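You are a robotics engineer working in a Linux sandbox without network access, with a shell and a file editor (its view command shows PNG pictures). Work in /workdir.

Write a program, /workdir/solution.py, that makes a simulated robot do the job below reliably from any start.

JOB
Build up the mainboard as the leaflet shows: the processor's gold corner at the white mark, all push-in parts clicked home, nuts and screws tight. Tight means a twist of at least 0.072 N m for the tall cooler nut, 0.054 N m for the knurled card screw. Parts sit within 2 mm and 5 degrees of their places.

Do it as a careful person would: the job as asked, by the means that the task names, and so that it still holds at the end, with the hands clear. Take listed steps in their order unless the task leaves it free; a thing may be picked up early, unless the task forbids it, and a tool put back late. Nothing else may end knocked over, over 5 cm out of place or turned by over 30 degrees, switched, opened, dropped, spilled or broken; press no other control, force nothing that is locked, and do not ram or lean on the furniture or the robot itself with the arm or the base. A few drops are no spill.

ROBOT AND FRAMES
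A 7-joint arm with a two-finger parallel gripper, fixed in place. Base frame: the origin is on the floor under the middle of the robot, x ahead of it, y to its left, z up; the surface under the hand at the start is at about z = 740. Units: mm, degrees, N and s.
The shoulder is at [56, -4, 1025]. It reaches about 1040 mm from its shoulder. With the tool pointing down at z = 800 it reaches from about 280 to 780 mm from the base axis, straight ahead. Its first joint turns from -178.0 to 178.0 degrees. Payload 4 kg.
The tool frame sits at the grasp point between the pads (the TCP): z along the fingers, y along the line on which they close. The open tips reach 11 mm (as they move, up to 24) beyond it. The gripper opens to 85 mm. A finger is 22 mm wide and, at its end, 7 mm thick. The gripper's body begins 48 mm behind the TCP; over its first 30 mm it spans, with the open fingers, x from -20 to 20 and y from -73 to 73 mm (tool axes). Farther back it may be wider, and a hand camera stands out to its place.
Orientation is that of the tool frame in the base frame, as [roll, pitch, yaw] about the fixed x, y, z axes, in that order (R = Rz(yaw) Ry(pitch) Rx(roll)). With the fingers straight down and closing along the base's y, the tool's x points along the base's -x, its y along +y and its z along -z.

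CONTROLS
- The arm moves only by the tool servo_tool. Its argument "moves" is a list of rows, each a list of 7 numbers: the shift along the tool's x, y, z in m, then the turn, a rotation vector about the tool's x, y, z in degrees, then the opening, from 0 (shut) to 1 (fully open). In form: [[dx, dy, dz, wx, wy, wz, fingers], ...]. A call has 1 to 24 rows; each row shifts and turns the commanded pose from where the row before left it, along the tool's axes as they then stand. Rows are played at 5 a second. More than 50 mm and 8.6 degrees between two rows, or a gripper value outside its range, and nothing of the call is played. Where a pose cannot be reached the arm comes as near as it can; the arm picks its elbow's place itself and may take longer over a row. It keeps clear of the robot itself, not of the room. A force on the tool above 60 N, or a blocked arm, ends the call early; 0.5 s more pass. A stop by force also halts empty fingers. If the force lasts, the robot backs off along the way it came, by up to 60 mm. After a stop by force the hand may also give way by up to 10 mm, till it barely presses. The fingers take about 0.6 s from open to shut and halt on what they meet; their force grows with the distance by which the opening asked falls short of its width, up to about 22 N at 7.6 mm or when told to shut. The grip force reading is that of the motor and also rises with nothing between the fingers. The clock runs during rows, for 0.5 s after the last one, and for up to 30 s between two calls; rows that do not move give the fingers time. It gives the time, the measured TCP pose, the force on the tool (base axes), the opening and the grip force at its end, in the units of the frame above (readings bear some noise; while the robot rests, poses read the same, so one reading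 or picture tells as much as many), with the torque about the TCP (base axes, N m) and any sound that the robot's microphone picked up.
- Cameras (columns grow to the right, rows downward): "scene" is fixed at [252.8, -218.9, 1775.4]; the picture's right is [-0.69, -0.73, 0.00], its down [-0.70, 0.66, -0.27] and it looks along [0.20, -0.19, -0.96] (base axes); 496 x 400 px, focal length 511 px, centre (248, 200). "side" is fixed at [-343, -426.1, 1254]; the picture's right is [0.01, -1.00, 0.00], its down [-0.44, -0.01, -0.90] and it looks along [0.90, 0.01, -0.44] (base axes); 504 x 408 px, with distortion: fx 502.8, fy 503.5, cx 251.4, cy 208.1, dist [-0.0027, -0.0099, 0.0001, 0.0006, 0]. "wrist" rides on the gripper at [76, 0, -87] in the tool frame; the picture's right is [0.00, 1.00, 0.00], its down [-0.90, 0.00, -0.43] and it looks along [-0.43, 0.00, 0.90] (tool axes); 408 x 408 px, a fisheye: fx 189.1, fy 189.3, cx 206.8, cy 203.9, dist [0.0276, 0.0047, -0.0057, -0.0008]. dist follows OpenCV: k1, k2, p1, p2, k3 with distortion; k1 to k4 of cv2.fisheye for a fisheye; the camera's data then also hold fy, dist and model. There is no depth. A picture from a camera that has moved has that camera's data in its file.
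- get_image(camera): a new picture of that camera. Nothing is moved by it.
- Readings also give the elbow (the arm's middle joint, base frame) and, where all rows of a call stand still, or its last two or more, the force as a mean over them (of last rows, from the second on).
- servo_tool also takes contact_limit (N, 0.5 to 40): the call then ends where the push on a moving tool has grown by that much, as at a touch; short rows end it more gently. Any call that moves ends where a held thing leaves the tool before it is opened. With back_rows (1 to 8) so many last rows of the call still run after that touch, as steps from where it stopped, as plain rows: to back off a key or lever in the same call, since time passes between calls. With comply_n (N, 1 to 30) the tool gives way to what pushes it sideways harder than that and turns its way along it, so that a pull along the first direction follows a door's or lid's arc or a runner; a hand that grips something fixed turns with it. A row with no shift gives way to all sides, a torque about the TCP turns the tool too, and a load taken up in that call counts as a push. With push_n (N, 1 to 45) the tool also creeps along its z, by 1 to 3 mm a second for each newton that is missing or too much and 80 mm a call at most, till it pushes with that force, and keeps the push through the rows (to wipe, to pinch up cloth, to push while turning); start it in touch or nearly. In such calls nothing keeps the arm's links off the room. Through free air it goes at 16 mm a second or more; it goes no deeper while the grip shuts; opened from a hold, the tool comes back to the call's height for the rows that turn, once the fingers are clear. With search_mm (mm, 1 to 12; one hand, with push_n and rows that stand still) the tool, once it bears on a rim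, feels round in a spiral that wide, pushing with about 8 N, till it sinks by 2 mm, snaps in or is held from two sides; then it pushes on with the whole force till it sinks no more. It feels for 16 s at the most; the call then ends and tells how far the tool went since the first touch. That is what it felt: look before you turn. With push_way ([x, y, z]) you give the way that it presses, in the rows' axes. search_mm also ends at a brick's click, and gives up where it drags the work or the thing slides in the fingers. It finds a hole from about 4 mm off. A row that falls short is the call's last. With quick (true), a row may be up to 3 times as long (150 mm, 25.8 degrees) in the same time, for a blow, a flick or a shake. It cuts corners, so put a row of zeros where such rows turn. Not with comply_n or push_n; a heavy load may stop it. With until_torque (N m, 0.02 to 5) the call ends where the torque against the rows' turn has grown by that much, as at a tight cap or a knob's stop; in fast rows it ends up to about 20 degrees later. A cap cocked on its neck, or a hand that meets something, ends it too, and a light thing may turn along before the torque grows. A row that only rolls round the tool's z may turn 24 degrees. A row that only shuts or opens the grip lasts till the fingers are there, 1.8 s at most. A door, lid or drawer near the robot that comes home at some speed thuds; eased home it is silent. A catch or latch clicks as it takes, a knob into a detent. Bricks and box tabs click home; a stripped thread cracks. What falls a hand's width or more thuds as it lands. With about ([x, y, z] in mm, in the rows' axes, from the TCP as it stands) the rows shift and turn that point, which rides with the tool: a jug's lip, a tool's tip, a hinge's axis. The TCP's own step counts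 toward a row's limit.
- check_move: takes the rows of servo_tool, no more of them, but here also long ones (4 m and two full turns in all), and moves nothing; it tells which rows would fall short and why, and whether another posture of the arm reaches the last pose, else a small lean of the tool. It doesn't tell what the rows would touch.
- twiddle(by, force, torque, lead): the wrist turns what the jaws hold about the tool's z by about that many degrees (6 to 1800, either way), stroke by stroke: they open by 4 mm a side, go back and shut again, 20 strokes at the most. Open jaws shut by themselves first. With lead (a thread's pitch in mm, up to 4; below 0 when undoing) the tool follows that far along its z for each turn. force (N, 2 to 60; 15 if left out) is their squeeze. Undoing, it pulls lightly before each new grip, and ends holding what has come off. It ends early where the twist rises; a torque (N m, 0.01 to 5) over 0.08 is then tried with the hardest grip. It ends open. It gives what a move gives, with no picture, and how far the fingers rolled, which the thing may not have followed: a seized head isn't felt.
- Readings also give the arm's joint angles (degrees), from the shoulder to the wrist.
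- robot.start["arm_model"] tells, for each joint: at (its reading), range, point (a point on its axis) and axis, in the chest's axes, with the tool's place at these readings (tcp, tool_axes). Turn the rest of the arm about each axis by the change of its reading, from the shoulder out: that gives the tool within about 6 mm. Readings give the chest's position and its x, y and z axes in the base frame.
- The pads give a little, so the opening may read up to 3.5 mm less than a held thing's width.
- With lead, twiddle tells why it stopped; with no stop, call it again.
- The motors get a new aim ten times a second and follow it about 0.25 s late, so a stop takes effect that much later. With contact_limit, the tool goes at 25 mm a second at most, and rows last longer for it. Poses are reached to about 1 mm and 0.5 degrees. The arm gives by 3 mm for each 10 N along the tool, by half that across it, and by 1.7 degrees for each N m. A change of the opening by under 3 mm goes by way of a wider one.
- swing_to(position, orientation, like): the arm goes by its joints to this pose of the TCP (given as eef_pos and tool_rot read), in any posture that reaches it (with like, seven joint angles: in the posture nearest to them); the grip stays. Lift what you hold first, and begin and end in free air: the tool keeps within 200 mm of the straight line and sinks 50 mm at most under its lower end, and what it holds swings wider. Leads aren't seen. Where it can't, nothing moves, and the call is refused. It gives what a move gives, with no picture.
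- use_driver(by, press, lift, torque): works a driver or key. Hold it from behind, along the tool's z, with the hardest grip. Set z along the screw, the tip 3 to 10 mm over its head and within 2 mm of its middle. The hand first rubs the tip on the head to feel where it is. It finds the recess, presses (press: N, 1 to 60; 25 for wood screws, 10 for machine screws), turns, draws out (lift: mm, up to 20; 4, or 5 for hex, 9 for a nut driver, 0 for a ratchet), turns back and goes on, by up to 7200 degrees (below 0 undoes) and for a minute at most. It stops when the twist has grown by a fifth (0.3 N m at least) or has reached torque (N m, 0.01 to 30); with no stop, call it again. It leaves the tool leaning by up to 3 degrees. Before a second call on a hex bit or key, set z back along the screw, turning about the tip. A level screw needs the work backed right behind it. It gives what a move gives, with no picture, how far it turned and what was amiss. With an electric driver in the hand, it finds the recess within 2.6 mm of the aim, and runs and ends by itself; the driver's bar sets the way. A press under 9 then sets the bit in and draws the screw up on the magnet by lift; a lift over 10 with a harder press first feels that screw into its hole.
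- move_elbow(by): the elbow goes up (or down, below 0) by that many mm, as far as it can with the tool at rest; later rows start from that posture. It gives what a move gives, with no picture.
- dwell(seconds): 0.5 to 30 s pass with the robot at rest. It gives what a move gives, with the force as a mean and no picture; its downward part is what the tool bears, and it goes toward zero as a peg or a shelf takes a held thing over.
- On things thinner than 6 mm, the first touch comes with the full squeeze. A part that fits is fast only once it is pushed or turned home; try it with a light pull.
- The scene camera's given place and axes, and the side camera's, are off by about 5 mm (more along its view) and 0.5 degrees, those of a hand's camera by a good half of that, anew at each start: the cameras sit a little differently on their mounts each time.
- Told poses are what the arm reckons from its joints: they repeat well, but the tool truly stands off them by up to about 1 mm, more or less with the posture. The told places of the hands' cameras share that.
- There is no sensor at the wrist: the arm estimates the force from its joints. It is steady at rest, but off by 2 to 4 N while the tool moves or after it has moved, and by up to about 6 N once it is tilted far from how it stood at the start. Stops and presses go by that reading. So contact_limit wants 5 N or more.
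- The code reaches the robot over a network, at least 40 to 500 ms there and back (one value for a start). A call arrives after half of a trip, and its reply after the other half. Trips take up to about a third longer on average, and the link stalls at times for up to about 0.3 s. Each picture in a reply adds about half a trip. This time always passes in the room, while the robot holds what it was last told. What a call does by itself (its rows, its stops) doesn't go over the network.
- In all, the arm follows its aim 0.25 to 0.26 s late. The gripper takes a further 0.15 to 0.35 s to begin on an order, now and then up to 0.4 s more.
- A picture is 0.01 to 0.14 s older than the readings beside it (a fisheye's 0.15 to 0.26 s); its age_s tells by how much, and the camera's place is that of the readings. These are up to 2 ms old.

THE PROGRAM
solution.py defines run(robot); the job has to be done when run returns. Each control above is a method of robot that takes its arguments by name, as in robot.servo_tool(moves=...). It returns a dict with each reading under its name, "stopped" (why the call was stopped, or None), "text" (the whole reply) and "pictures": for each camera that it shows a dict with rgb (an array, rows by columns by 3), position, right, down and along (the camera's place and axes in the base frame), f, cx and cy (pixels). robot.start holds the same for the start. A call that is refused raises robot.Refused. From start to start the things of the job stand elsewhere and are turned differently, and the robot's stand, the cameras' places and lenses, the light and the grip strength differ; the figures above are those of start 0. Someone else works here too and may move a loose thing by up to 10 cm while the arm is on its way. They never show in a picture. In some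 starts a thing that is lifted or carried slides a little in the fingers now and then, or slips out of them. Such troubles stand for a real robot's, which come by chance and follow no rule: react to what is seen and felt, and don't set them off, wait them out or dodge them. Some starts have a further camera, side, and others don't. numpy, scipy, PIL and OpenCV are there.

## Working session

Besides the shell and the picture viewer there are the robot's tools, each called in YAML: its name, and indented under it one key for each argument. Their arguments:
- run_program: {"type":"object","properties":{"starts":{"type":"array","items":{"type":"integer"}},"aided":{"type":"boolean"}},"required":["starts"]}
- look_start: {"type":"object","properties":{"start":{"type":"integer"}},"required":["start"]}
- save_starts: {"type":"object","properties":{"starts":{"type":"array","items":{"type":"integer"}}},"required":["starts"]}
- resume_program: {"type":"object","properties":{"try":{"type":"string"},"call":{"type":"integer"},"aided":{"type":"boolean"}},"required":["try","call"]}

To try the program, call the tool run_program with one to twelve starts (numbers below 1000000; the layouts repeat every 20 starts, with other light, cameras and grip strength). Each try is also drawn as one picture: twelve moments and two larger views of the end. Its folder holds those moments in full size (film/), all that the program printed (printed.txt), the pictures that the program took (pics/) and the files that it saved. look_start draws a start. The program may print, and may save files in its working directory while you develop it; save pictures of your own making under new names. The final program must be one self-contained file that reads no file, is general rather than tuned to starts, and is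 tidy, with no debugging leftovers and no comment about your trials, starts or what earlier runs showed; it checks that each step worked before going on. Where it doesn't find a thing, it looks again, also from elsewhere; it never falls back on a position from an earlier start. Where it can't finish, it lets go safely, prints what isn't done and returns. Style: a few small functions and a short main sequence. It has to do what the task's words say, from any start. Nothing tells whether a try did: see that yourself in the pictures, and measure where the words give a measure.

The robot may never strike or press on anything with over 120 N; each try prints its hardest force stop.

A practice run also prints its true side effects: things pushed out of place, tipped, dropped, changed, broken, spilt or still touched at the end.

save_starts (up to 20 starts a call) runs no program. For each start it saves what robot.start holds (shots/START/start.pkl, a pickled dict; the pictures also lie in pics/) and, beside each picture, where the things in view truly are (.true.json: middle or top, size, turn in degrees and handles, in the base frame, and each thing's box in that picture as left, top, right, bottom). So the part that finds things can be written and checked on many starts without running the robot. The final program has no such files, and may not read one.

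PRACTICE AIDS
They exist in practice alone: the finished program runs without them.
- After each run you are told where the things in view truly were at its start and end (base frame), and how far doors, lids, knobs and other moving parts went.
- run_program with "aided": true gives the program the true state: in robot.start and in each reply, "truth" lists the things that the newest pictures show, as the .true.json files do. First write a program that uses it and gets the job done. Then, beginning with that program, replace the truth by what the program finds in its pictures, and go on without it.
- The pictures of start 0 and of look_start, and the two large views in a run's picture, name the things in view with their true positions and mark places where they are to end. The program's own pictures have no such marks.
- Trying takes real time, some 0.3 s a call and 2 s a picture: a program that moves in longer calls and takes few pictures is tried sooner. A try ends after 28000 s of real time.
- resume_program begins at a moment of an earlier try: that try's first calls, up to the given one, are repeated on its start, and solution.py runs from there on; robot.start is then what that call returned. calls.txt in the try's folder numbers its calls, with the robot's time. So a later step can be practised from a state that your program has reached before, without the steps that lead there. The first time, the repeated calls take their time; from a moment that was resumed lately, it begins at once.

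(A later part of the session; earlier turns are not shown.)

View /workdir/w/t.png

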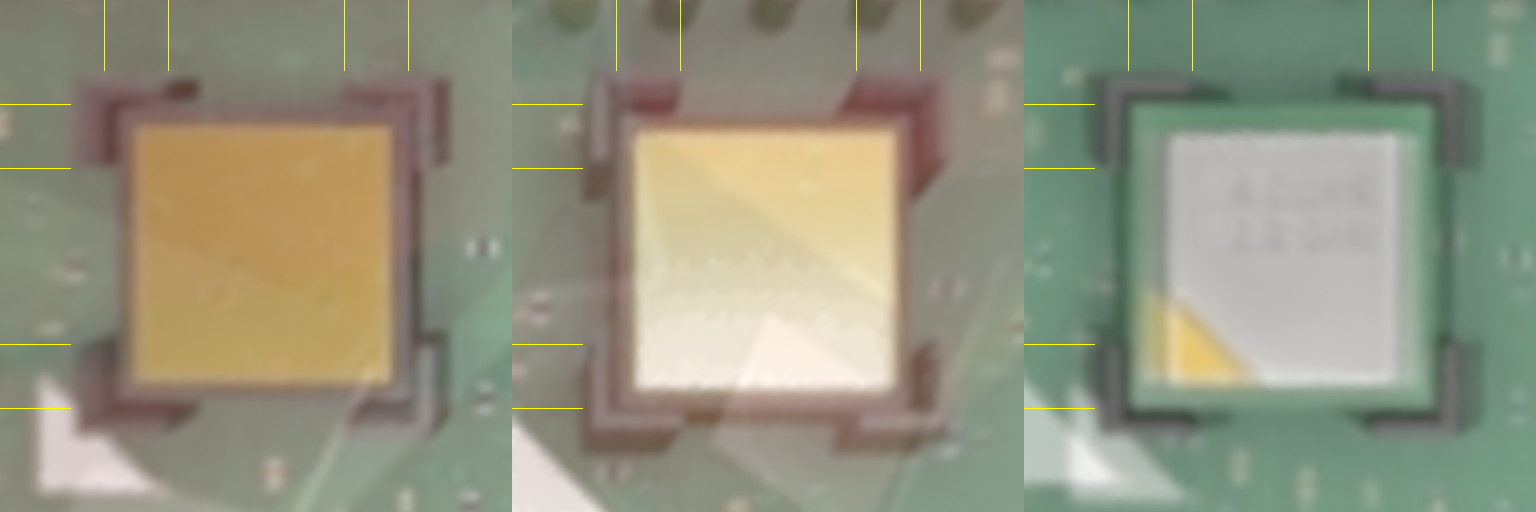

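```bash
cd /workdir; wc -l src/*.py
```

```text
   242 src/a_geometry.py
   132 src/b_shapes.py
   145 src/b_with_kinds.py
   323 src/c_vision.py
   146 src/d_arm.py
   188 src/e_world.py
   257 src/f_find.py
   241 src/g_plan.py
   283 src/h_act.py
  1957 total
```

```bash
cd /workdir; cat src/a_geometry.py src/b_shapes.py src/b_with_kinds.py
```

```text
"""Builds up the mainboard in the leaflet's order.

Every thing is described by a few boxes and rods. These shapes are found in the hand camera's pictures by colour,
fitted to the edges there, and used again to choose grasps that touch nothing else. Lengths are in mm, angles in
degrees, and a pose is a 4 x 4 matrix in the base frame.
"""
import itertools
import re
from dataclasses import dataclass
from functools import cached_property, lru_cache

import cv2
import numpy as np
from scipy.optimize import linear_sum_assignment
from scipy.spatial.transform import Rotation

X, Y, Z = np.eye(3)
inv, norm = np.linalg.inv, np.linalg.norm
rng = np.random.default_rng(1)


class Trouble(Exception):
    """A step did not work out."""


# ---------------------------------------------------------------- geometry

def pose(at=(0, 0, 0), turn=(0, 0, 0)):
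    """A pose from a place and a rotation vector."""
    result = np.eye(4)
    result[:3, :3] = cv2.Rodrigues(np.radians(np.asarray(turn, float)))[0]
    result[:3, 3] = at
    return result


def spin(axis, angle):
    return pose(turn=np.asarray(axis) * angle)


def turn_of(frame):
    return Rotation.from_matrix(frame[:3, :3]).as_rotvec(degrees=True)


def yaw_of(frame):
    return np.degrees(np.arctan2(frame[1, 0], frame[0, 0]))


def carry(frame, points):
    return np.asarray(points) @ frame[:3, :3].T + frame[:3, 3]


def nudged(frame, shift, turn):
    """The pose shifted, and turned about its own origin, in base axes."""
    result = pose(turn=turn) @ frame
    result[:3, 3] = frame[:3, 3] + shift
    return result


def between(start, end, count):
    """Poses along the straight way from one to the other."""
    turn = turn_of(end @ inv(start))
    return [nudged(start, (end - start)[:3, 3] * share, turn * share) for share in np.linspace(0, 1, count)]


def unit(vectors):
    return vectors / (norm(vectors, axis=-1, keepdims=True) + 1e-12)


def box(paint, x0, x1, y0, y1, z0, z1):
    return paint, False, (min(x0, x1), min(y0, y1), z0), (max(x0, x1), max(y0, y1), z1)


def slab(paint, x, y, length, width, z0, z1):
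    return box(paint, x - length / 2, x + length / 2, y - width / 2, y + width / 2, z0, z1)


def rod(paint, x, y, diameter, z0, z1):
    return paint, True, *slab(paint, x, y, diameter, diameter, z0, z1)[2:]


class Shape:
    """Boxes and upright rods, each with its paint."""

    def __init__(self, *solids, step=1.5):
        paints, rods, low, high = zip(*solids)
        self.paint = np.array([list(PAINTS).index(name) for name in paints])
        self.rod, self.low, self.high, self.step = np.array(rods), np.array(low, float), np.array(high, float), step
        self.middle, self.half = (self.low + self.high) / 2, (self.high - self.low) / 2
        self.centre = (self.low.min(0) + self.high.max(0)) / 2
        self.radius = norm(self.high.max(0) - self.centre)
        angles = np.linspace(0, 2 * np.pi, 12, endpoint=False)
        ring = [(np.cos(a), np.sin(a), z) for a in angles for z in (-1, 1)]
        cube = list(itertools.product((-1, 1), repeat=3))
        self.corners = [m + h * (ring if r else cube) for m, h, r in zip(self.middle, self.half, self.rod)]
        self.hull = np.vstack(self.corners)
        self.marks = self.centre + self.radius / 2 * np.vstack([Z, -Z] if self.rod.all() else [X, Y, Z, -Z])

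    def depth(self, points):
        """How deep each point lies in each solid; below zero it is outside."""
        offset = points[:, None] - self.middle
        gap = self.half - abs(offset)
        radial = self.half[:, 0] - np.hypot(offset[..., 0], offset[..., 1])
        return np.minimum(gap[..., 2], np.where(self.rod, radial, gap[..., :2].min(-1)))

    def cast(self, eye, rays):
        """For each ray from the eye, the distance to the first solid and that solid's number."""
        rays = np.where(abs(rays) < 1e-7, 1e-7, rays).astype(np.float32)
        near, far = [], []
        for k in range(3):
            a, b = (np.outer(1 / rays[:, k], (side[:, k] - eye[k]).astype(np.float32)) for side in (self.low, self.high))
            near.append(np.minimum(a, b))
            far.append(np.maximum(a, b))
        enter, leave = np.maximum(near[0], near[1]), np.minimum(far[0], far[1])
        if self.rod.any():
            offset, flat = self.middle[self.rod, :2] - eye[:2], (rays[:, :2] ** 2).sum(1)[:, None]
            along = rays[:, :2] @ offset.T / flat
            chord = along ** 2 - ((offset ** 2).sum(1) - self.half[self.rod, 0] ** 2) / flat
            chord = np.sign(chord) * np.sqrt(abs(chord))
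            enter[:, self.rod], leave[:, self.rod] = along - chord, along + chord
        enter, leave = np.maximum(enter, near[2]), np.minimum(leave, far[2])
        enter[(enter > leave) | (enter < 0)] = np.inf
        return enter.min(1), enter.argmin(1)

    def spaced(self, half):
        count = max(1, round(2 * half / self.step))
        return ((np.arange(count) + 0.5) / count * 2 - 1) * half

    @lru_cache
    def rims(self):
        """Rows of point, tangent and solid's number along all edges that are not buried."""
        rows = []
        for n, (middle, half) in enumerate(zip(self.middle, self.half)):
            if self.rod[n]:
                for a, z in itertools.product(self.spaced(np.pi * half[0]) / half[0], (-1, 1)):
                    rows.append([*(middle + half * (np.cos(a), np.sin(a), z)), -np.sin(a), np.cos(a), 0, n])
                continue
            for k, a, b in itertools.product(range(3), (-1, 1), (-1, 1)):
                corner, tangent = middle + half * np.roll((0, a, b), k), np.eye(3)[k]
                rows += [[*(corner + s * tangent), *tangent, n] for s in self.spaced(half[k]) if half[k] > 0.7]
        rows = np.array(rows)
        return rows[self.depth(rows[:, :3]).max(1) < 0.01]

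    def edges(self, eye):
        """The rims, and the rods' outlines as seen from the eye."""
        rows = [self.rims()]
        for n in np.flatnonzero(self.rod & (self.half[:, 2] > 0.7)):
            offset, radius = eye - self.middle[n], self.half[n, 0]
            opening = np.arccos(min(1, radius / (norm(offset[:2]) + 1e-9)))
            for a in np.arctan2(offset[1], offset[0]) + np.array([-opening, opening]):
                rows.append([[*(self.middle[n] + (radius * np.cos(a), radius * np.sin(a), z)), *Z, n]
                             for z in self.spaced(self.half[n, 2])])
        return np.vstack(rows)

    @lru_cache
    def skin(self):
        """Points spread evenly over the open surface, their normals, their paints and the surface's area."""
        faces = self.half.prod(1, keepdims=True) / self.half * 8
        face = rng.choice(faces.size, 3000, p=faces.ravel() / faces.sum())
        solid, axis = face // 3, np.eye(3)[face % 3]
        normal = axis * rng.choice((-1, 1), (len(face), 1))
        spot = rng.uniform(-1, 1, normal.shape) * (1 - axis) + normal
        mantle = self.rod[solid] & (axis[:, 2] == 0)
        spot[mantle, :2] = normal[mantle, :2] = unit(spot[mantle, :2])
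        points = self.middle[solid] + spot * self.half[solid]
        bare = self.depth(points + 0.02 * normal).max(1) < 0
        bare &= ~self.rod[solid] | (norm(spot[:, :2], axis=1) < 1.001)
        return points[bare], normal[bare], self.paint[solid][bare], faces.sum() * bare.mean()


@dataclass(eq=False)
class Thing:
    """A shape somewhere; its pose is None while its place is not known.

    The state of a part is 'home' (untouched on the tray or rack), 'loose', 'lost' (it may have fallen) or 'seated'.
    `views` are the pictures that its pose was taken from, `mark` tells how well it suits them, and `missed` holds the
    grasps that failed to lift it."""
    name: str
    shape: Shape
    pose: np.ndarray = None
    kind: object = None
    state: str = ''
    views: list = ()
    mark: float = 0
    missed: tuple = ()

    def centre(self):
        return carry(self.pose, self.shape.centre)

    def at(self, frame):
        return Thing(self.name, self.shape, frame, self.kind)


class Obstacles:
    """The solids of some things, rods taken for boxes."""

    def __init__(self, things):
        self.middle = np.vstack([carry(thing.pose, thing.shape.middle) for thing in things])
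        self.half = np.vstack([thing.shape.half for thing in things])
        self.owner = np.repeat(things, [len(thing.shape.half) for thing in things])
        self.axes = np.vstack([np.tile(thing.pose[:3, :3].T, (len(thing.shape.half), 1, 1)) for thing in things])

    def gaps(self, thing, way=np.zeros(3), enough=25.0):
        """How far a thing stays from each solid while it moves along `way`; below zero they overlap."""
        turn, sweep, half = self.axes @ thing.pose[:3, :3], self.axes @ way / 2, thing.shape.half
        offset = self.axes @ (carry(thing.pose, thing.shape.middle) + way / 2 - self.middle[:, None]).transpose(0, 2, 1)
        apart = (abs(offset) - (self.half + abs(sweep))[..., None] - abs(turn) @ half.T).max(1)
        n, m = np.nonzero(apart < enough)
        sides = np.concatenate([turn.transpose(0, 2, 1), sweep[:, None]], 1)[n]
        crossed = [np.cross(sides, axis) for axis in np.eye(3)] + [np.cross(sides[:, :3], sides[:, 3:])]
        axes = unit(np.concatenate([sides, *crossed], 1))
        spans = abs(axes) @ self.half[n, :, None] + abs(axes @ turn[n]) @ half[m, :, None] + abs(axes @ sweep[n, :, None])
        beyond = np.where(norm(axes, axis=2) > 0.99, (abs(axes @ offset[n, :, m, None]) - spans)[..., 0], -np.inf)
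        apart[n, m] = np.maximum(apart[n, m], beyond.max(1))
        return np.minimum(apart.min(1), enough)

    def room(self, thing, way=np.zeros(3), enough=25.0):
        return self.gaps(thing, way, enough).min()


def gap_between(shape, first, second):
    return norm(carry(first, shape.marks) - carry(second, shape.marks), axis=1).max()


def unrolled(shape, frame):
    """The pose, with the x axis of a lying rod turned level."""
    lying = shape.rod.all() and abs(frame[2, 2]) < 0.97
    return frame @ spin(Z, np.degrees(np.arctan2(-frame[2, 0], frame[2, 1])) * lying)


def cast(things, eye, rays):
    """For each ray the distance to what it meets first, and that solid's paint (-1 for nothing)."""
    distance, paint = np.full(len(rays), np.inf), np.full(len(rays), -1)
    for thing in things:
        offset = thing.centre() - eye
        aimed = np.flatnonzero(offset @ offset - np.maximum(rays @ offset, 0) ** 2 < thing.shape.radius ** 2)
        for near in np.array_split(aimed, len(aimed) * len(thing.shape.rod) // 100000 + 1) if len(aimed) else ():
            reach, solid = thing.shape.cast(carry(inv(thing.pose), eye), rays[near] @ thing.pose[:3, :3])
            first = reach < distance[near]
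            distance[near[first]], paint[near[first]] = reach[first], thing.shape.paint[solid[first]]
    return distance, paint


# ---------------------------------------------------------------- what the things look like

# Each paint under white light: in shadow, as it mostly looks, at its brightest, and its scatter.
PAINTS = {
    'any': ((0, 0, 0), (110, 105, 95), (330, 330, 330), 30),
    'print': ((0, 0, 0), (110, 108, 108), (300, 300, 300), 6),
    'wood': ((70, 55, 39), (140, 113, 81), (190, 156, 114), 4),
    'white': ((60, 58, 52), (180, 180, 177), (270, 270, 270), 4),
    'metal': ((55, 55, 53), (170, 172, 178), (290, 290, 295), 5),
    'chrome': ((25, 28, 22), (85, 72, 55), (170, 170, 175), 11),
    'fins': ((35, 28, 22), (96, 95, 95), (200, 208, 220), 5),
    'black': ((0, 0, 0), (37, 36, 36), (85, 85, 88), 4),
    'gloss': ((8, 5, 2), (48, 42, 37), (100, 97, 95), 6),
    'board': ((8, 16, 11), (53, 80, 63), (85, 120, 97), 4),
    'green': ((18, 40, 24), (49, 98, 66), (82, 140, 102), 5),
    'blue': ((4, 12, 35), (42, 62, 112), (95, 125, 195), 7),
    'red': ((60, 10, 8), (140, 51, 50), (190, 90, 88), 6),
    'gold': ((80, 60, 15), (172, 137, 55), (245, 250, 185), 11),
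    'brass': ((45, 22, 0), (98, 71, 24), (200, 168, 95), 7),
    'cream': ((45, 43, 32), (118, 114, 96), (195, 195, 180), 6),
}
PCB = 10.6
SOCKET, STUDS, SCREW_HOLES = (52, 28), ((-4, 28), (108, 28)), ((-115.5, 138), (-54.7, 138))


def corners(paint, x, y, length, width, arms, wall, z0, z1):
    """Four angle pieces round a seat."""
    solids = []
    for a, b in itertools.product((-1, 1), repeat=2):
        u, v = x + a * length / 2, y + b * width / 2
        solids += [box(paint, u, u + a * wall, v + b * wall, v - b * arms[1], z0, z1),
                   box(paint, u, u - a * arms[0], v, v + b * wall, z0, z1)]
    return solids


def slot(paint, x, y, length, width, gap, z0, z1):
    """Two walls with a gap that runs along the longer side."""
    if length > width:
        return [box(paint, x - length / 2, x + length / 2, y + s * gap / 2, y + s * width / 2, z0, z1) for s in (-1, 1)]
    return [box(paint, x + s * gap / 2, x + s * length / 2, y - width / 2, y + width / 2, z0, z1) for s in (-1, 1)]


FLOOR = Shape(slab('print', 0, 0, 6000, 6000, -10, 0), step=1000)
LEAFLET = Shape(box('print', -210, 210, 0, 2, 0, 300), box('print', -214, 214, 2, 130, -4, 300), step=6)
BOARD = Shape(
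    slab('board', 0, 0, 244, 244, 9, PCB), slab('print', 0, 0, 234, 234, 3, 9),
    box('metal', -137.2, 137.2, -133.5, 149.2, 0, 3),
    box('print', -133, -126, 131, 145, 3, 77), box('print', -41, -34, 131, 145, 3, 77),
    box('metal', -133, -34, 129.5, 147, 77, 83.5), *[rod('black', x, y, 4, 83.5, 83.6) for x, y in SCREW_HOLES],
    box('print', -5.5, 8, 104, 123.5, PCB, 37), box('blue', 14.5, 44, 104, 123.5, PCB, 22.5),
    box('print', 51, 65, 104, 123.5, PCB, 24.5), box('print', 70.5, 92.5, 104, 123.5, PCB, 38.5),
    box('print', 100, 114, 104, 123.5, PCB, 44),
    slab('black', -108.6, 67.5, 7.5, 26, PCB, 21.6), slab('black', -47.8, 37.5, 7.5, 90, PCB, 21.6),
    slab('white', -88.4, 37.4, 8.5, 85, PCB, 21.6), slab('white', -68.1, 37.4, 8.5, 85, PCB, 21.6),
    slab('black', -92, -21, 16, 14, PCB, 12), slab('black', -76, -62, 26.5, 26.5, PCB, 12.6),
    *corners('white', -76, -62, 35.6, 35.6, (7, 7), 2.6, PCB, 17),
    slab('black', *SOCKET, 38, 38, PCB, 15), slab('gold', *SOCKET, 32.5, 32.5, 15, 15.2),
    *corners('black', *SOCKET, 38.2, 38.2, (8, 8), 3, PCB, 18),
    box('print', 19.5, 36, -5, 11.5, PCB, PCB + 0.05),
    slab('black', 52, 80, 68, 12, PCB, 12.6), *corners('white', 52, 80, 70.6, 14.6, (11, 7.3), 2.6, PCB, 16),
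    *[rod('gold', x, y, 9.4, PCB, 22) for x, y in STUDS], *[rod('metal', x, y, 4, 22, 34) for x, y in STUDS],
    *[slab('black', 45, y, 140, 7.4, PCB, 17) for y in (-32, -52, -72)],
    *[slab('blue', 45, y, 128, 7.4, PCB, 18.5) for y in (-42, -62, -82)],
    *[slab('white', x, y, 6, 7.4, PCB, 25) for y in (-42, -62, -82) for x in (-22, 112)],
    rod('black', -98, -104, 15, PCB, 15), rod('metal', -98, -104, 6, 15, 15.2),
    slab('black', -109.5, -104, 2.5, 16, PCB, 18), slab('black', -86.5, -104, 2.5, 16, PCB, 18),
    rod('white', -48, -104, 17.7, PCB, 17.5), slab('cream', 66, -111, 52, 9, PCB, 25),
    slab('red', -8, -112, 14, 5, PCB, 18), slab('red', 12, -112, 14, 5, PCB, 18),
    *[rod('any', x, y, 6, PCB, 17.7) for x, y in [(16 + 13 * n, 64) for n in range(7)] + [
        (-14, 70), (-14, 58), (-20, -8), (-30, -20), (112, -6), (-114, -34), (-114, -46)]],
    step=3)
TRAY = Shape(slab('white', 0, 0, 160, 135, 0, 13.5), slab('white', 45, 37.5, 26, 26, 13.5, 21), rod('white', -35, 45, 12, 13.5, 21),
             *[rod('black', x, 3.5, 4, 13.5, 13.6) for x in (-55, -10)],
             *[rod('black', x, -40.5, 10.5, 13.5, 13.6) for x in (-55, -10)], step=3)
RACK_BASE = slab('white', 0, 0, 160, 96, 0, 8), *[slab('white', x, y, 29, 10, 8, 15) for x in (-55, 55) for y in (-32, 0, 32)]
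RACK = Shape(*RACK_BASE, step=3)
FULL_RACK = Shape(*RACK_BASE, *[slab('green', 0, y, 133, 1.4, 11, 38) for y in (-32, 0, 32)],
                  *[slab('black', 0, y, 120, 3.6, 19, 32) for y in (-32, 0, 32)], step=3)
POSTS = ((-20, 59.7), (-20, -13), (30, 59.7), (30, -73))
STAND = Shape(slab('white', 0, 0, 104, 184, 0, 8), *[slab('white', x, y, 12.2, 8, 8, 20) for x, y in POSTS],
              *[slab('white', x + s * 3.6, y, 5, 8, 20, 31.5) for x, y in POSTS for s in (-1, 1)], step=2)

PROCESSOR = Shape(slab('green', 0, 0, 37.5, 37.5, 0, 1.6), slab('metal', 0, 0, 30, 30, 1.6, 4.8),
                  slab('gold', -12, -12, 6, 6, 4.8, 4.9))
CELL = Shape(rod('metal', 0, 0, 20, 0, 3.2), step=1)
BEEPER = Shape(rod('gloss', 0, 0, 12, 0, 14.4), rod('black', 0, 0, 12, 14.4, 14.5), rod('metal', 0, 0, 2.5, 14.5, 14.7), step=1)
REGULATOR_SINK = Shape(slab('blue', 0, 0, 70, 14, 0, 22))
CHIPSET_SINK = Shape(slab('brass', 0, 0, 35, 35, 0, 16.5))
MEMORY = Shape(slab('green', 0, 0, 133, 1.4, 3, 30), slab('gold', 0, 0, 133, 1.4, 0, 3),
               *[slab('black', x, 0, 11, 3.6, 11, 24) for x in np.linspace(-54.6, 54.6, 8)],
               box('white', 22, 58, -2, -1.8, 13, 23))
PROCESSOR_SINK = Shape(slab('fins', 0, 0, 76, 52, 0, 30), slab('metal', 0, 0, 132, 15.4, 3, 4.8),
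                       *[rod('black', x, 0, 5, 4.8, 4.9) for x in (-56, 56)],
                       *corners('black', 0, 0, 50.8, 50.8, (9, 9), 2.1, 30, 34))
NUT = Shape(rod('metal', 0, 0, 15.7, 37.8, 37.9), rod('chrome', 0, 0, 15.7, 26, 37.8), rod('chrome', 0, 0, 10, 0, 26), step=1)
FAN = Shape(slab('black', 0, 0, 49.4, 49.4, 0, 14), rod('white', 0, 0, 15.2, 14, 14.1),
            *[rod('metal', x, y, 6, 14, 15) for x in (-20, 20) for y in (-20, 20)])
SCREW = Shape(rod('gloss', 0, 0, 12.8, 10, 22), rod('gloss', 0, 0, 8.3, 7, 10), rod('gloss', 0, 0, 3.3, 0, 7), step=1)
BRACKET = (box('chrome', 0, 1, -3, 15, 9.5, 73.5), box('metal', 1, 19.3, -3, 15, 72.5, 73.5),
           rod('wood', 11, 6, 5.8, 73.5, 73.55))
NETWORK_CARD = Shape(box('green', -87.5, 0, -0.8, 0.8, 10, 64.5), box('gold', -69, -49, -0.8, 0.8, 0, 5.2),
                     box('green', -69, -49, -0.8, 0.8, 5.2, 10), *BRACKET, box('metal', -20, 0, 0.8, 13, 29.3, 45.4),
                     box('black', -44, -34, 0.8, 6.5, 28, 47.5), box('black', -66, -50, 0.8, 2, 28, 44.7), step=2)
GRAPHICS_CARD = Shape(box('red', -147.5, 0, -0.8, 0.8, 10, 64.5), box('gold', -131.5, -46.5, -0.8, 0.8, 0, 5.2),
                      box('red', -131.5, -46.5, -0.8, 0.8, 5.2, 10), *BRACKET,
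                      box('black', -147.5, -82, 0.8, 12, 23, 61), box('blue', -14, 0, 0.8, 11.5, 24.7, 54), step=2)

CAMERA = np.array([76, 0, -87])
PADS = Shape(*[box('black', -10.8, 10.8, s * 42.6, s * 49.7, -26.4, 10.8) for s in (-1, 1)], step=1)


def tip(width):
    """How far the finger tips reach beyond the TCP at an opening."""
    return np.sqrt(57.5 ** 2 - (width / 2 - 5.7) ** 2) - 33


@lru_cache
def hand(width):
    """The gripper at an opening, with its camera and the wrist."""
    end, half = tip(width), width / 2
    solids = [box('black', -38, 38, -42, 42, -138, -78), box('black', -20, 20, -42, 42, -78, -64),
              box('black', 55, 100, -22, 22, -135, -88),
              box('white', -48, 100, -48, 48, -185, -135), box('white', -52, 52, -52, 52, -350, -185)]
    for s in (-1, 1):
        solids += [box('black', -11, 11, s * half, s * (half + 7.5), end - 37.5, end),
                   box('black', -8, 8, s * (half + 7.5), s * (half + 14), end - 38, end - 9),
                   box('black', -14, 14, s * (half + 1), s * (half + 32), end - 58, end - 38),
                   box('black', -20, 20, s * (half / 2 + 2), s * (half + 14), -64, end - 52),
                   box('black', -14, 14, s * half, s * (63 + half / 4), -96, end - 58)]
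    return Shape(*solids)


# ---------------------------------------------------------------- how the things are held, and where they go

@dataclass(eq=False)
class Grasp:
    """The tool's pose in the part's frame, the width between the pads, and how much less it is liked than the best."""
    tool: np.ndarray
    width: float
    cost: float

    def like(self, other):
        return norm((self.tool - other.tool)[:3, 3]) < 12 and abs(self.tool[:3, 1] @ other.tool[:3, 1]) > 0.9


def pinches(top, width, bites, yaws=(0,), tilts=(0, 12, 24, 36, 48), side=(0, 0, 0), cost=0, shifts=(0,), centring=1):
    """Grasps whose pads reach `bites` deep past the point `top` or beside it, from above or from a side."""
    grasps = []
    for yaw, tilt, camera, bite, shift in itertools.product(yaws, {*tilts, *np.negative(tilts)}, (0, 180), bites, shifts):
        angle = np.radians(tilt)
        tips = pose((centring * 11 * np.cos(angle) * np.clip(tilt / 45, -1, 1), 0, bite - 11 * abs(np.sin(angle))), tilt * Y)
        tool = pose(top, side) @ spin(Z, yaw) @ pose(shift * X, 180 * Y) @ tips @ pose(-tip(width) * Z, camera * Z)
        grasps.append(Grasp(tool, width, cost + abs(tilt) / 20 + bites.index(bite) * 0.7 + abs(shift) / 12))
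    return grasps


def across(x, y0, y1, z0, z1, bites, cost=0, shifts=(0,), rolls=(0,)):
    """Grasps of a lying card by two edges or by something on it, from either face and also aslant."""
    grasps = []
    for (y, side), roll in itertools.product(((y1, -90), (y0, 90)), {*rolls, *np.negative(rolls)}):
        span, rise = (z1 - z0) * np.cos(np.radians(roll)), (z1 - z0) * abs(np.sin(np.radians(roll)))
        top = carry(pose((x, y, (z0 + z1) / 2), (side + roll) * X), -rise / 2 * Z)
        grasps += pinches(top, span, bites, (0,), (0, 20, 40, 60), (side + roll) * X, cost + abs(roll) / 3, shifts)
    return grasps


def lying(z, width, length):
    """Grasps of a lying rod that move it as it lies: across its thickest part, at `z`, or by its two ends."""
    bites, tilts = (width - 1.5, width - 3.5, width / 2 + 1.5), (0, 15, 30)
    grasps = (pinches((0, width / 2, z), width, bites, (90,), tilts, ON_FACE, 1, (0, -7, 7))
              + pinches((0, width / 2, length / 2), length, bites[1:], (0,), tilts, ON_FACE, 4, (0, -6, 6)))
    return [Grasp(spin(Z, roll) @ grasp.tool, grasp.width, grasp.cost + abs(roll) / 10) for roll in (0, -22.5, 22.5) for grasp in grasps]


def edgewise(reach, thickness, bites):
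    """Grasps of a flat part by its two faces, from any of four sides."""
    return [Grasp(spin(Z, yaw) @ grasp.tool, thickness, grasp.cost) for yaw in range(0, 360, 90)
            for grasp in pinches((reach, 0, thickness / 2), thickness, bites, (90,), (0, 25), (0, 90, 0), 2)]


def any_side(shape):
    """Grasps of a block whichever side is up; those over an edge serve to tip it onto the next side."""
    grasps = []
    for turn in CUBE_TURNS:
        frame, (length, width, height) = pose(shape.middle[0]) @ turn, abs(turn[:3, :3].T @ shape.half[0]) * 2
        bite = min(min(length, height) * 1.41 - 12.5, 14)
        if width < 78 and bite > 0:
            grasps.append(Grasp(frame @ pose((length / 2, 0, height / 2), 225 * Y) @ pose((bite - tip(width)) * Z), width, 4))
        if width < 78 and turn[2, 2] < 0.5:
            grasps += [Grasp(frame @ grasp.tool, width, grasp.cost + 3)
                       for grasp in pinches((0, 0, height / 2), width, (np.clip(height - 4, 3, 12),), tilts=(0, 20))]
    return grasps


@dataclass
class Kind:
    """What is known about one kind of thing.

    seats: its places on the board, as x, y, z, yaw. repeat: the turn after which it looks the same. depths: the heights
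    over its seat at which it is still clear of it, and at which it has surely entered. stances: how it may lie, the usual
    way first; a thin part is never put down in the last of them. homes: its places on the tray or rack. click: the push that latches it. middle: the x at which a finger
    presses on it. twist: the torque that makes it tight."""
    name: str
    shape: Shape
    grasps: list = ()
    seats: list = ()
    repeat: float = 360
    depths: tuple = (0, 0)
    stances: tuple = ((0, 0, 0),)
    homes: tuple = ('', ())
    click: float = 0
    middle: float = 0
    twist: float = 0

    def __post_init__(self):
        """Grasps that put the part right in front of the camera are liked less."""
        self.thin = 0.5 < self.shape.half[0].min() < 2
        crowding = [max(self.shape.depth(carry(grasp.tool, [CAMERA])).max() + 45, 0) for grasp in self.grasps]
        self.grasps = [Grasp(grasp.tool, grasp.width, grasp.cost + close / 6) for grasp, close in zip(self.grasps, crowding)]


CUBE_TURNS = [pose(turn=turn) for turn in sorted(Rotation.create_group('O').as_rotvec(degrees=True), key=norm)]
ROUND, QUARTERS = tuple(np.arange(0, 180, 22.5)), (0, 90)
SIDES = (0, 0, 0), (90, 0, 0), (-90, 0, 0), (180, 0, 0), (0, -90, 0), (0, 90, 0)
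UPRIGHT, ON_BACK, ON_FACE, ON_HEAD, ON_END = SIDES[:5]
SLANTS, STEEP = (0, 12, 24), (0, 15, 30, 45, 60)
BRACKET_GRASPS = across(6, -3, 15, 9.5, 73.5, (14, 8), 4) + pinches((10, 6, 73.5), 18, (6,), cost=8)
FURNITURE = [Kind('tray', TRAY), Kind('rack', FULL_RACK, repeat=180), Kind('stand', STAND)]
PARTS = [
    Kind('processor', PROCESSOR,
         pinches((0, 0, 4.8), 30, (2.8,), QUARTERS, (0,)) + pinches((0, 0, 1.6), 37.5, (4,), QUARTERS, (0,), cost=3)
         + pinches((0, 0, 0), 37.5, (4.4, 3), QUARTERS, (0,), ON_HEAD) + edgewise(18.75, 4.8, (10,)),
         [(*SOCKET, 16.2, 0)], 360, (2, 1.2), (UPRIGHT, ON_HEAD, ON_BACK), ('tray', [(45, 37.5, 21)])),
    Kind('beeper', BEEPER,
         pinches((0, 0, 14.5), 12, (7, 5), ROUND) + pinches((0, 0, 14.5), 12, (14,), ROUND, (45,), centring=-0.28) + lying(7, 12, 14.5)
         + pinches((0, 0, 0), 12, (14,), ROUND, (45,), ON_HEAD, centring=-0.28) + pinches((0, 0, 0), 12, (7,), ROUND, (0,), ON_HEAD),
         [(-48, -104, 12.6, 0)], 22.5, (5, 3), (UPRIGHT, ON_BACK, ON_HEAD), click=10),
    Kind('coin cell', CELL,
         pinches((0, 0, 3.2), 20, (3.8, 2.9), ROUND, (0,)) + pinches((0, 0, 0), 20, (3.8, 2.9), ROUND, (0,), ON_HEAD) + edgewise(10, 3.2, (5,)),
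         [(-98, -104, 15.2, 0)], 22.5, (3, 1.5), (UPRIGHT, ON_HEAD, ON_BACK), ('tray', [(-35, 45, 21)]), click=10),
    Kind('regulator sink', REGULATOR_SINK, pinches((0, 0, 22), 14, (13, 9), shifts=(0, -18, 18)) + any_side(REGULATOR_SINK),
         [(52, 80, 12.8, 0)], 180, (3.5, 2), SIDES[:4], click=12),
    Kind('chipset sink', CHIPSET_SINK,
         pinches((0, 0, 16.5), 35, (11, 7), QUARTERS, (0, 12, 24, 36, 48, 60), shifts=(0, -12, 12)) + any_side(CHIPSET_SINK),
         [(-76, -62, 13.2, 0)], 180, (4, 2.2), SIDES, click=12),
    Kind('memory card', MEMORY, pinches((0, 0, 30), 3.6, (14, 11), shifts=(0, -31, 31)) + across(0, -0.7, 0.7, 0, 30, (2.2,), 3),
         [(45, y, 12, 0) for y in (-42, -62, -82)], 360, (13, 5.3), (ON_BACK, ON_FACE, UPRIGHT),
         ('rack', [(0, y, 8) for y in (-32, 0, 32)]), click=24),
    Kind('processor sink', PROCESSOR_SINK, pinches((0, 0, 30), 52, (18, 12)) + any_side(PROCESSOR_SINK),
         [(*SOCKET, 21.2, 0)], 180, (10, 4), SIDES[:4]),
    Kind('nut', NUT,
         pinches((0, 0, 37.9), 15.7, (8.5, 6), ROUND) + pinches((0, 0, 37.9), 15.7, (18,), ROUND, (45,), centring=-0.1) + lying(31, 15.7, 37.9)
         + pinches((0, 0, 0), 10, (10,), ROUND, (0, 45), ON_HEAD, 1),
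         [(x, y, 26, 0) for x, y in STUDS], 22.5, (8, 6.5), (UPRIGHT, ON_BACK, ON_HEAD),
         ('tray', [(x, -40.5, 4) for x in (-55, -10)]), twist=0.072),
    Kind('fan', FAN, pinches((0, 0, 14), 50, (9, 6), QUARTERS) + any_side(FAN),
         [(*SOCKET, 51.2, 0)], 90, (4, 2), SIDES, click=12),
    Kind('network card', NETWORK_CARD,
         pinches((-55, 0, 64.5), 1.6, (12, 8), tilts=STEEP, shifts=(0, -20, 15, 30)) + BRACKET_GRASPS
         + pinches((-87.5, 0, 45), 1.6, (12,), side=ON_END, cost=4) + across(-34, -0.8, 0.8, 10, 64.5, (6, 2.8), 0, (0, 20, -48), SLANTS)
         + across(-59, -0.8, 0.8, 0, 64.5, (6, 3), 1, rolls=SLANTS) + across(-13, 0.8, 13, 29.3, 45.4, (10,), 1),
         [(-108.6, 126.5, 11.5, 90)], 360, (10, 6), ((90, -2.3, 0), (-88.6, -16, 0), UPRIGHT), click=24, middle=-59),
    Kind('graphics card', GRAPHICS_CARD,
         pinches((-68, 0, 64.5), 1.6, (12, 8), tilts=STEEP, shifts=(0, 23, 43)) + BRACKET_GRASPS
         + pinches((-95, 5.6, 64.5), 12.8, (16, 10), tilts=STEEP, cost=0.5, shifts=(0, -20, -40))
         + across(-75, -0.8, 0.8, 0, 64.5, (6, 3), 0, (0, 18, -22, -45), SLANTS)
         + across(-33, -0.8, 0.8, 10, 64.5, (6, 3), 3, (0, 18, -110), SLANTS) + across(-95, 0.8, 12, 23, 61, (9,), 0, (0, -20, -40)),
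         [(-47.8, 126.5, 11.5, 90)], 360, (10, 6), ((90, -1.3, 0), (-90, -1.8, 0), UPRIGHT), click=24, middle=-89),
    Kind('screw', SCREW,
         pinches((0, 0, 22), 12.8, (10, 7), ROUND) + pinches((0, 0, 22), 12.8, (17.5,), ROUND, (45,), centring=-0.24) + lying(16, 12.8, 22)
         + pinches((0, 0, 22), 12.8, (10,), ROUND, (3,), cost=2)
         + pinches((0, 0, 10), 12.8, (11,), ROUND, (45,), ON_HEAD, centring=0.3) + pinches((0, 0, 10), 12.8, (9,), ROUND, (0,), ON_HEAD),
         [(x, y, 78, 0) for x, y in SCREW_HOLES], 22.5, (7, 6), (UPRIGHT, ON_BACK, ON_HEAD),
         ('tray', [(x, 3.5, 6.5) for x in (-55, -10)]), twist=0.054)]
PART = {kind.name: kind for kind in PARTS}
```

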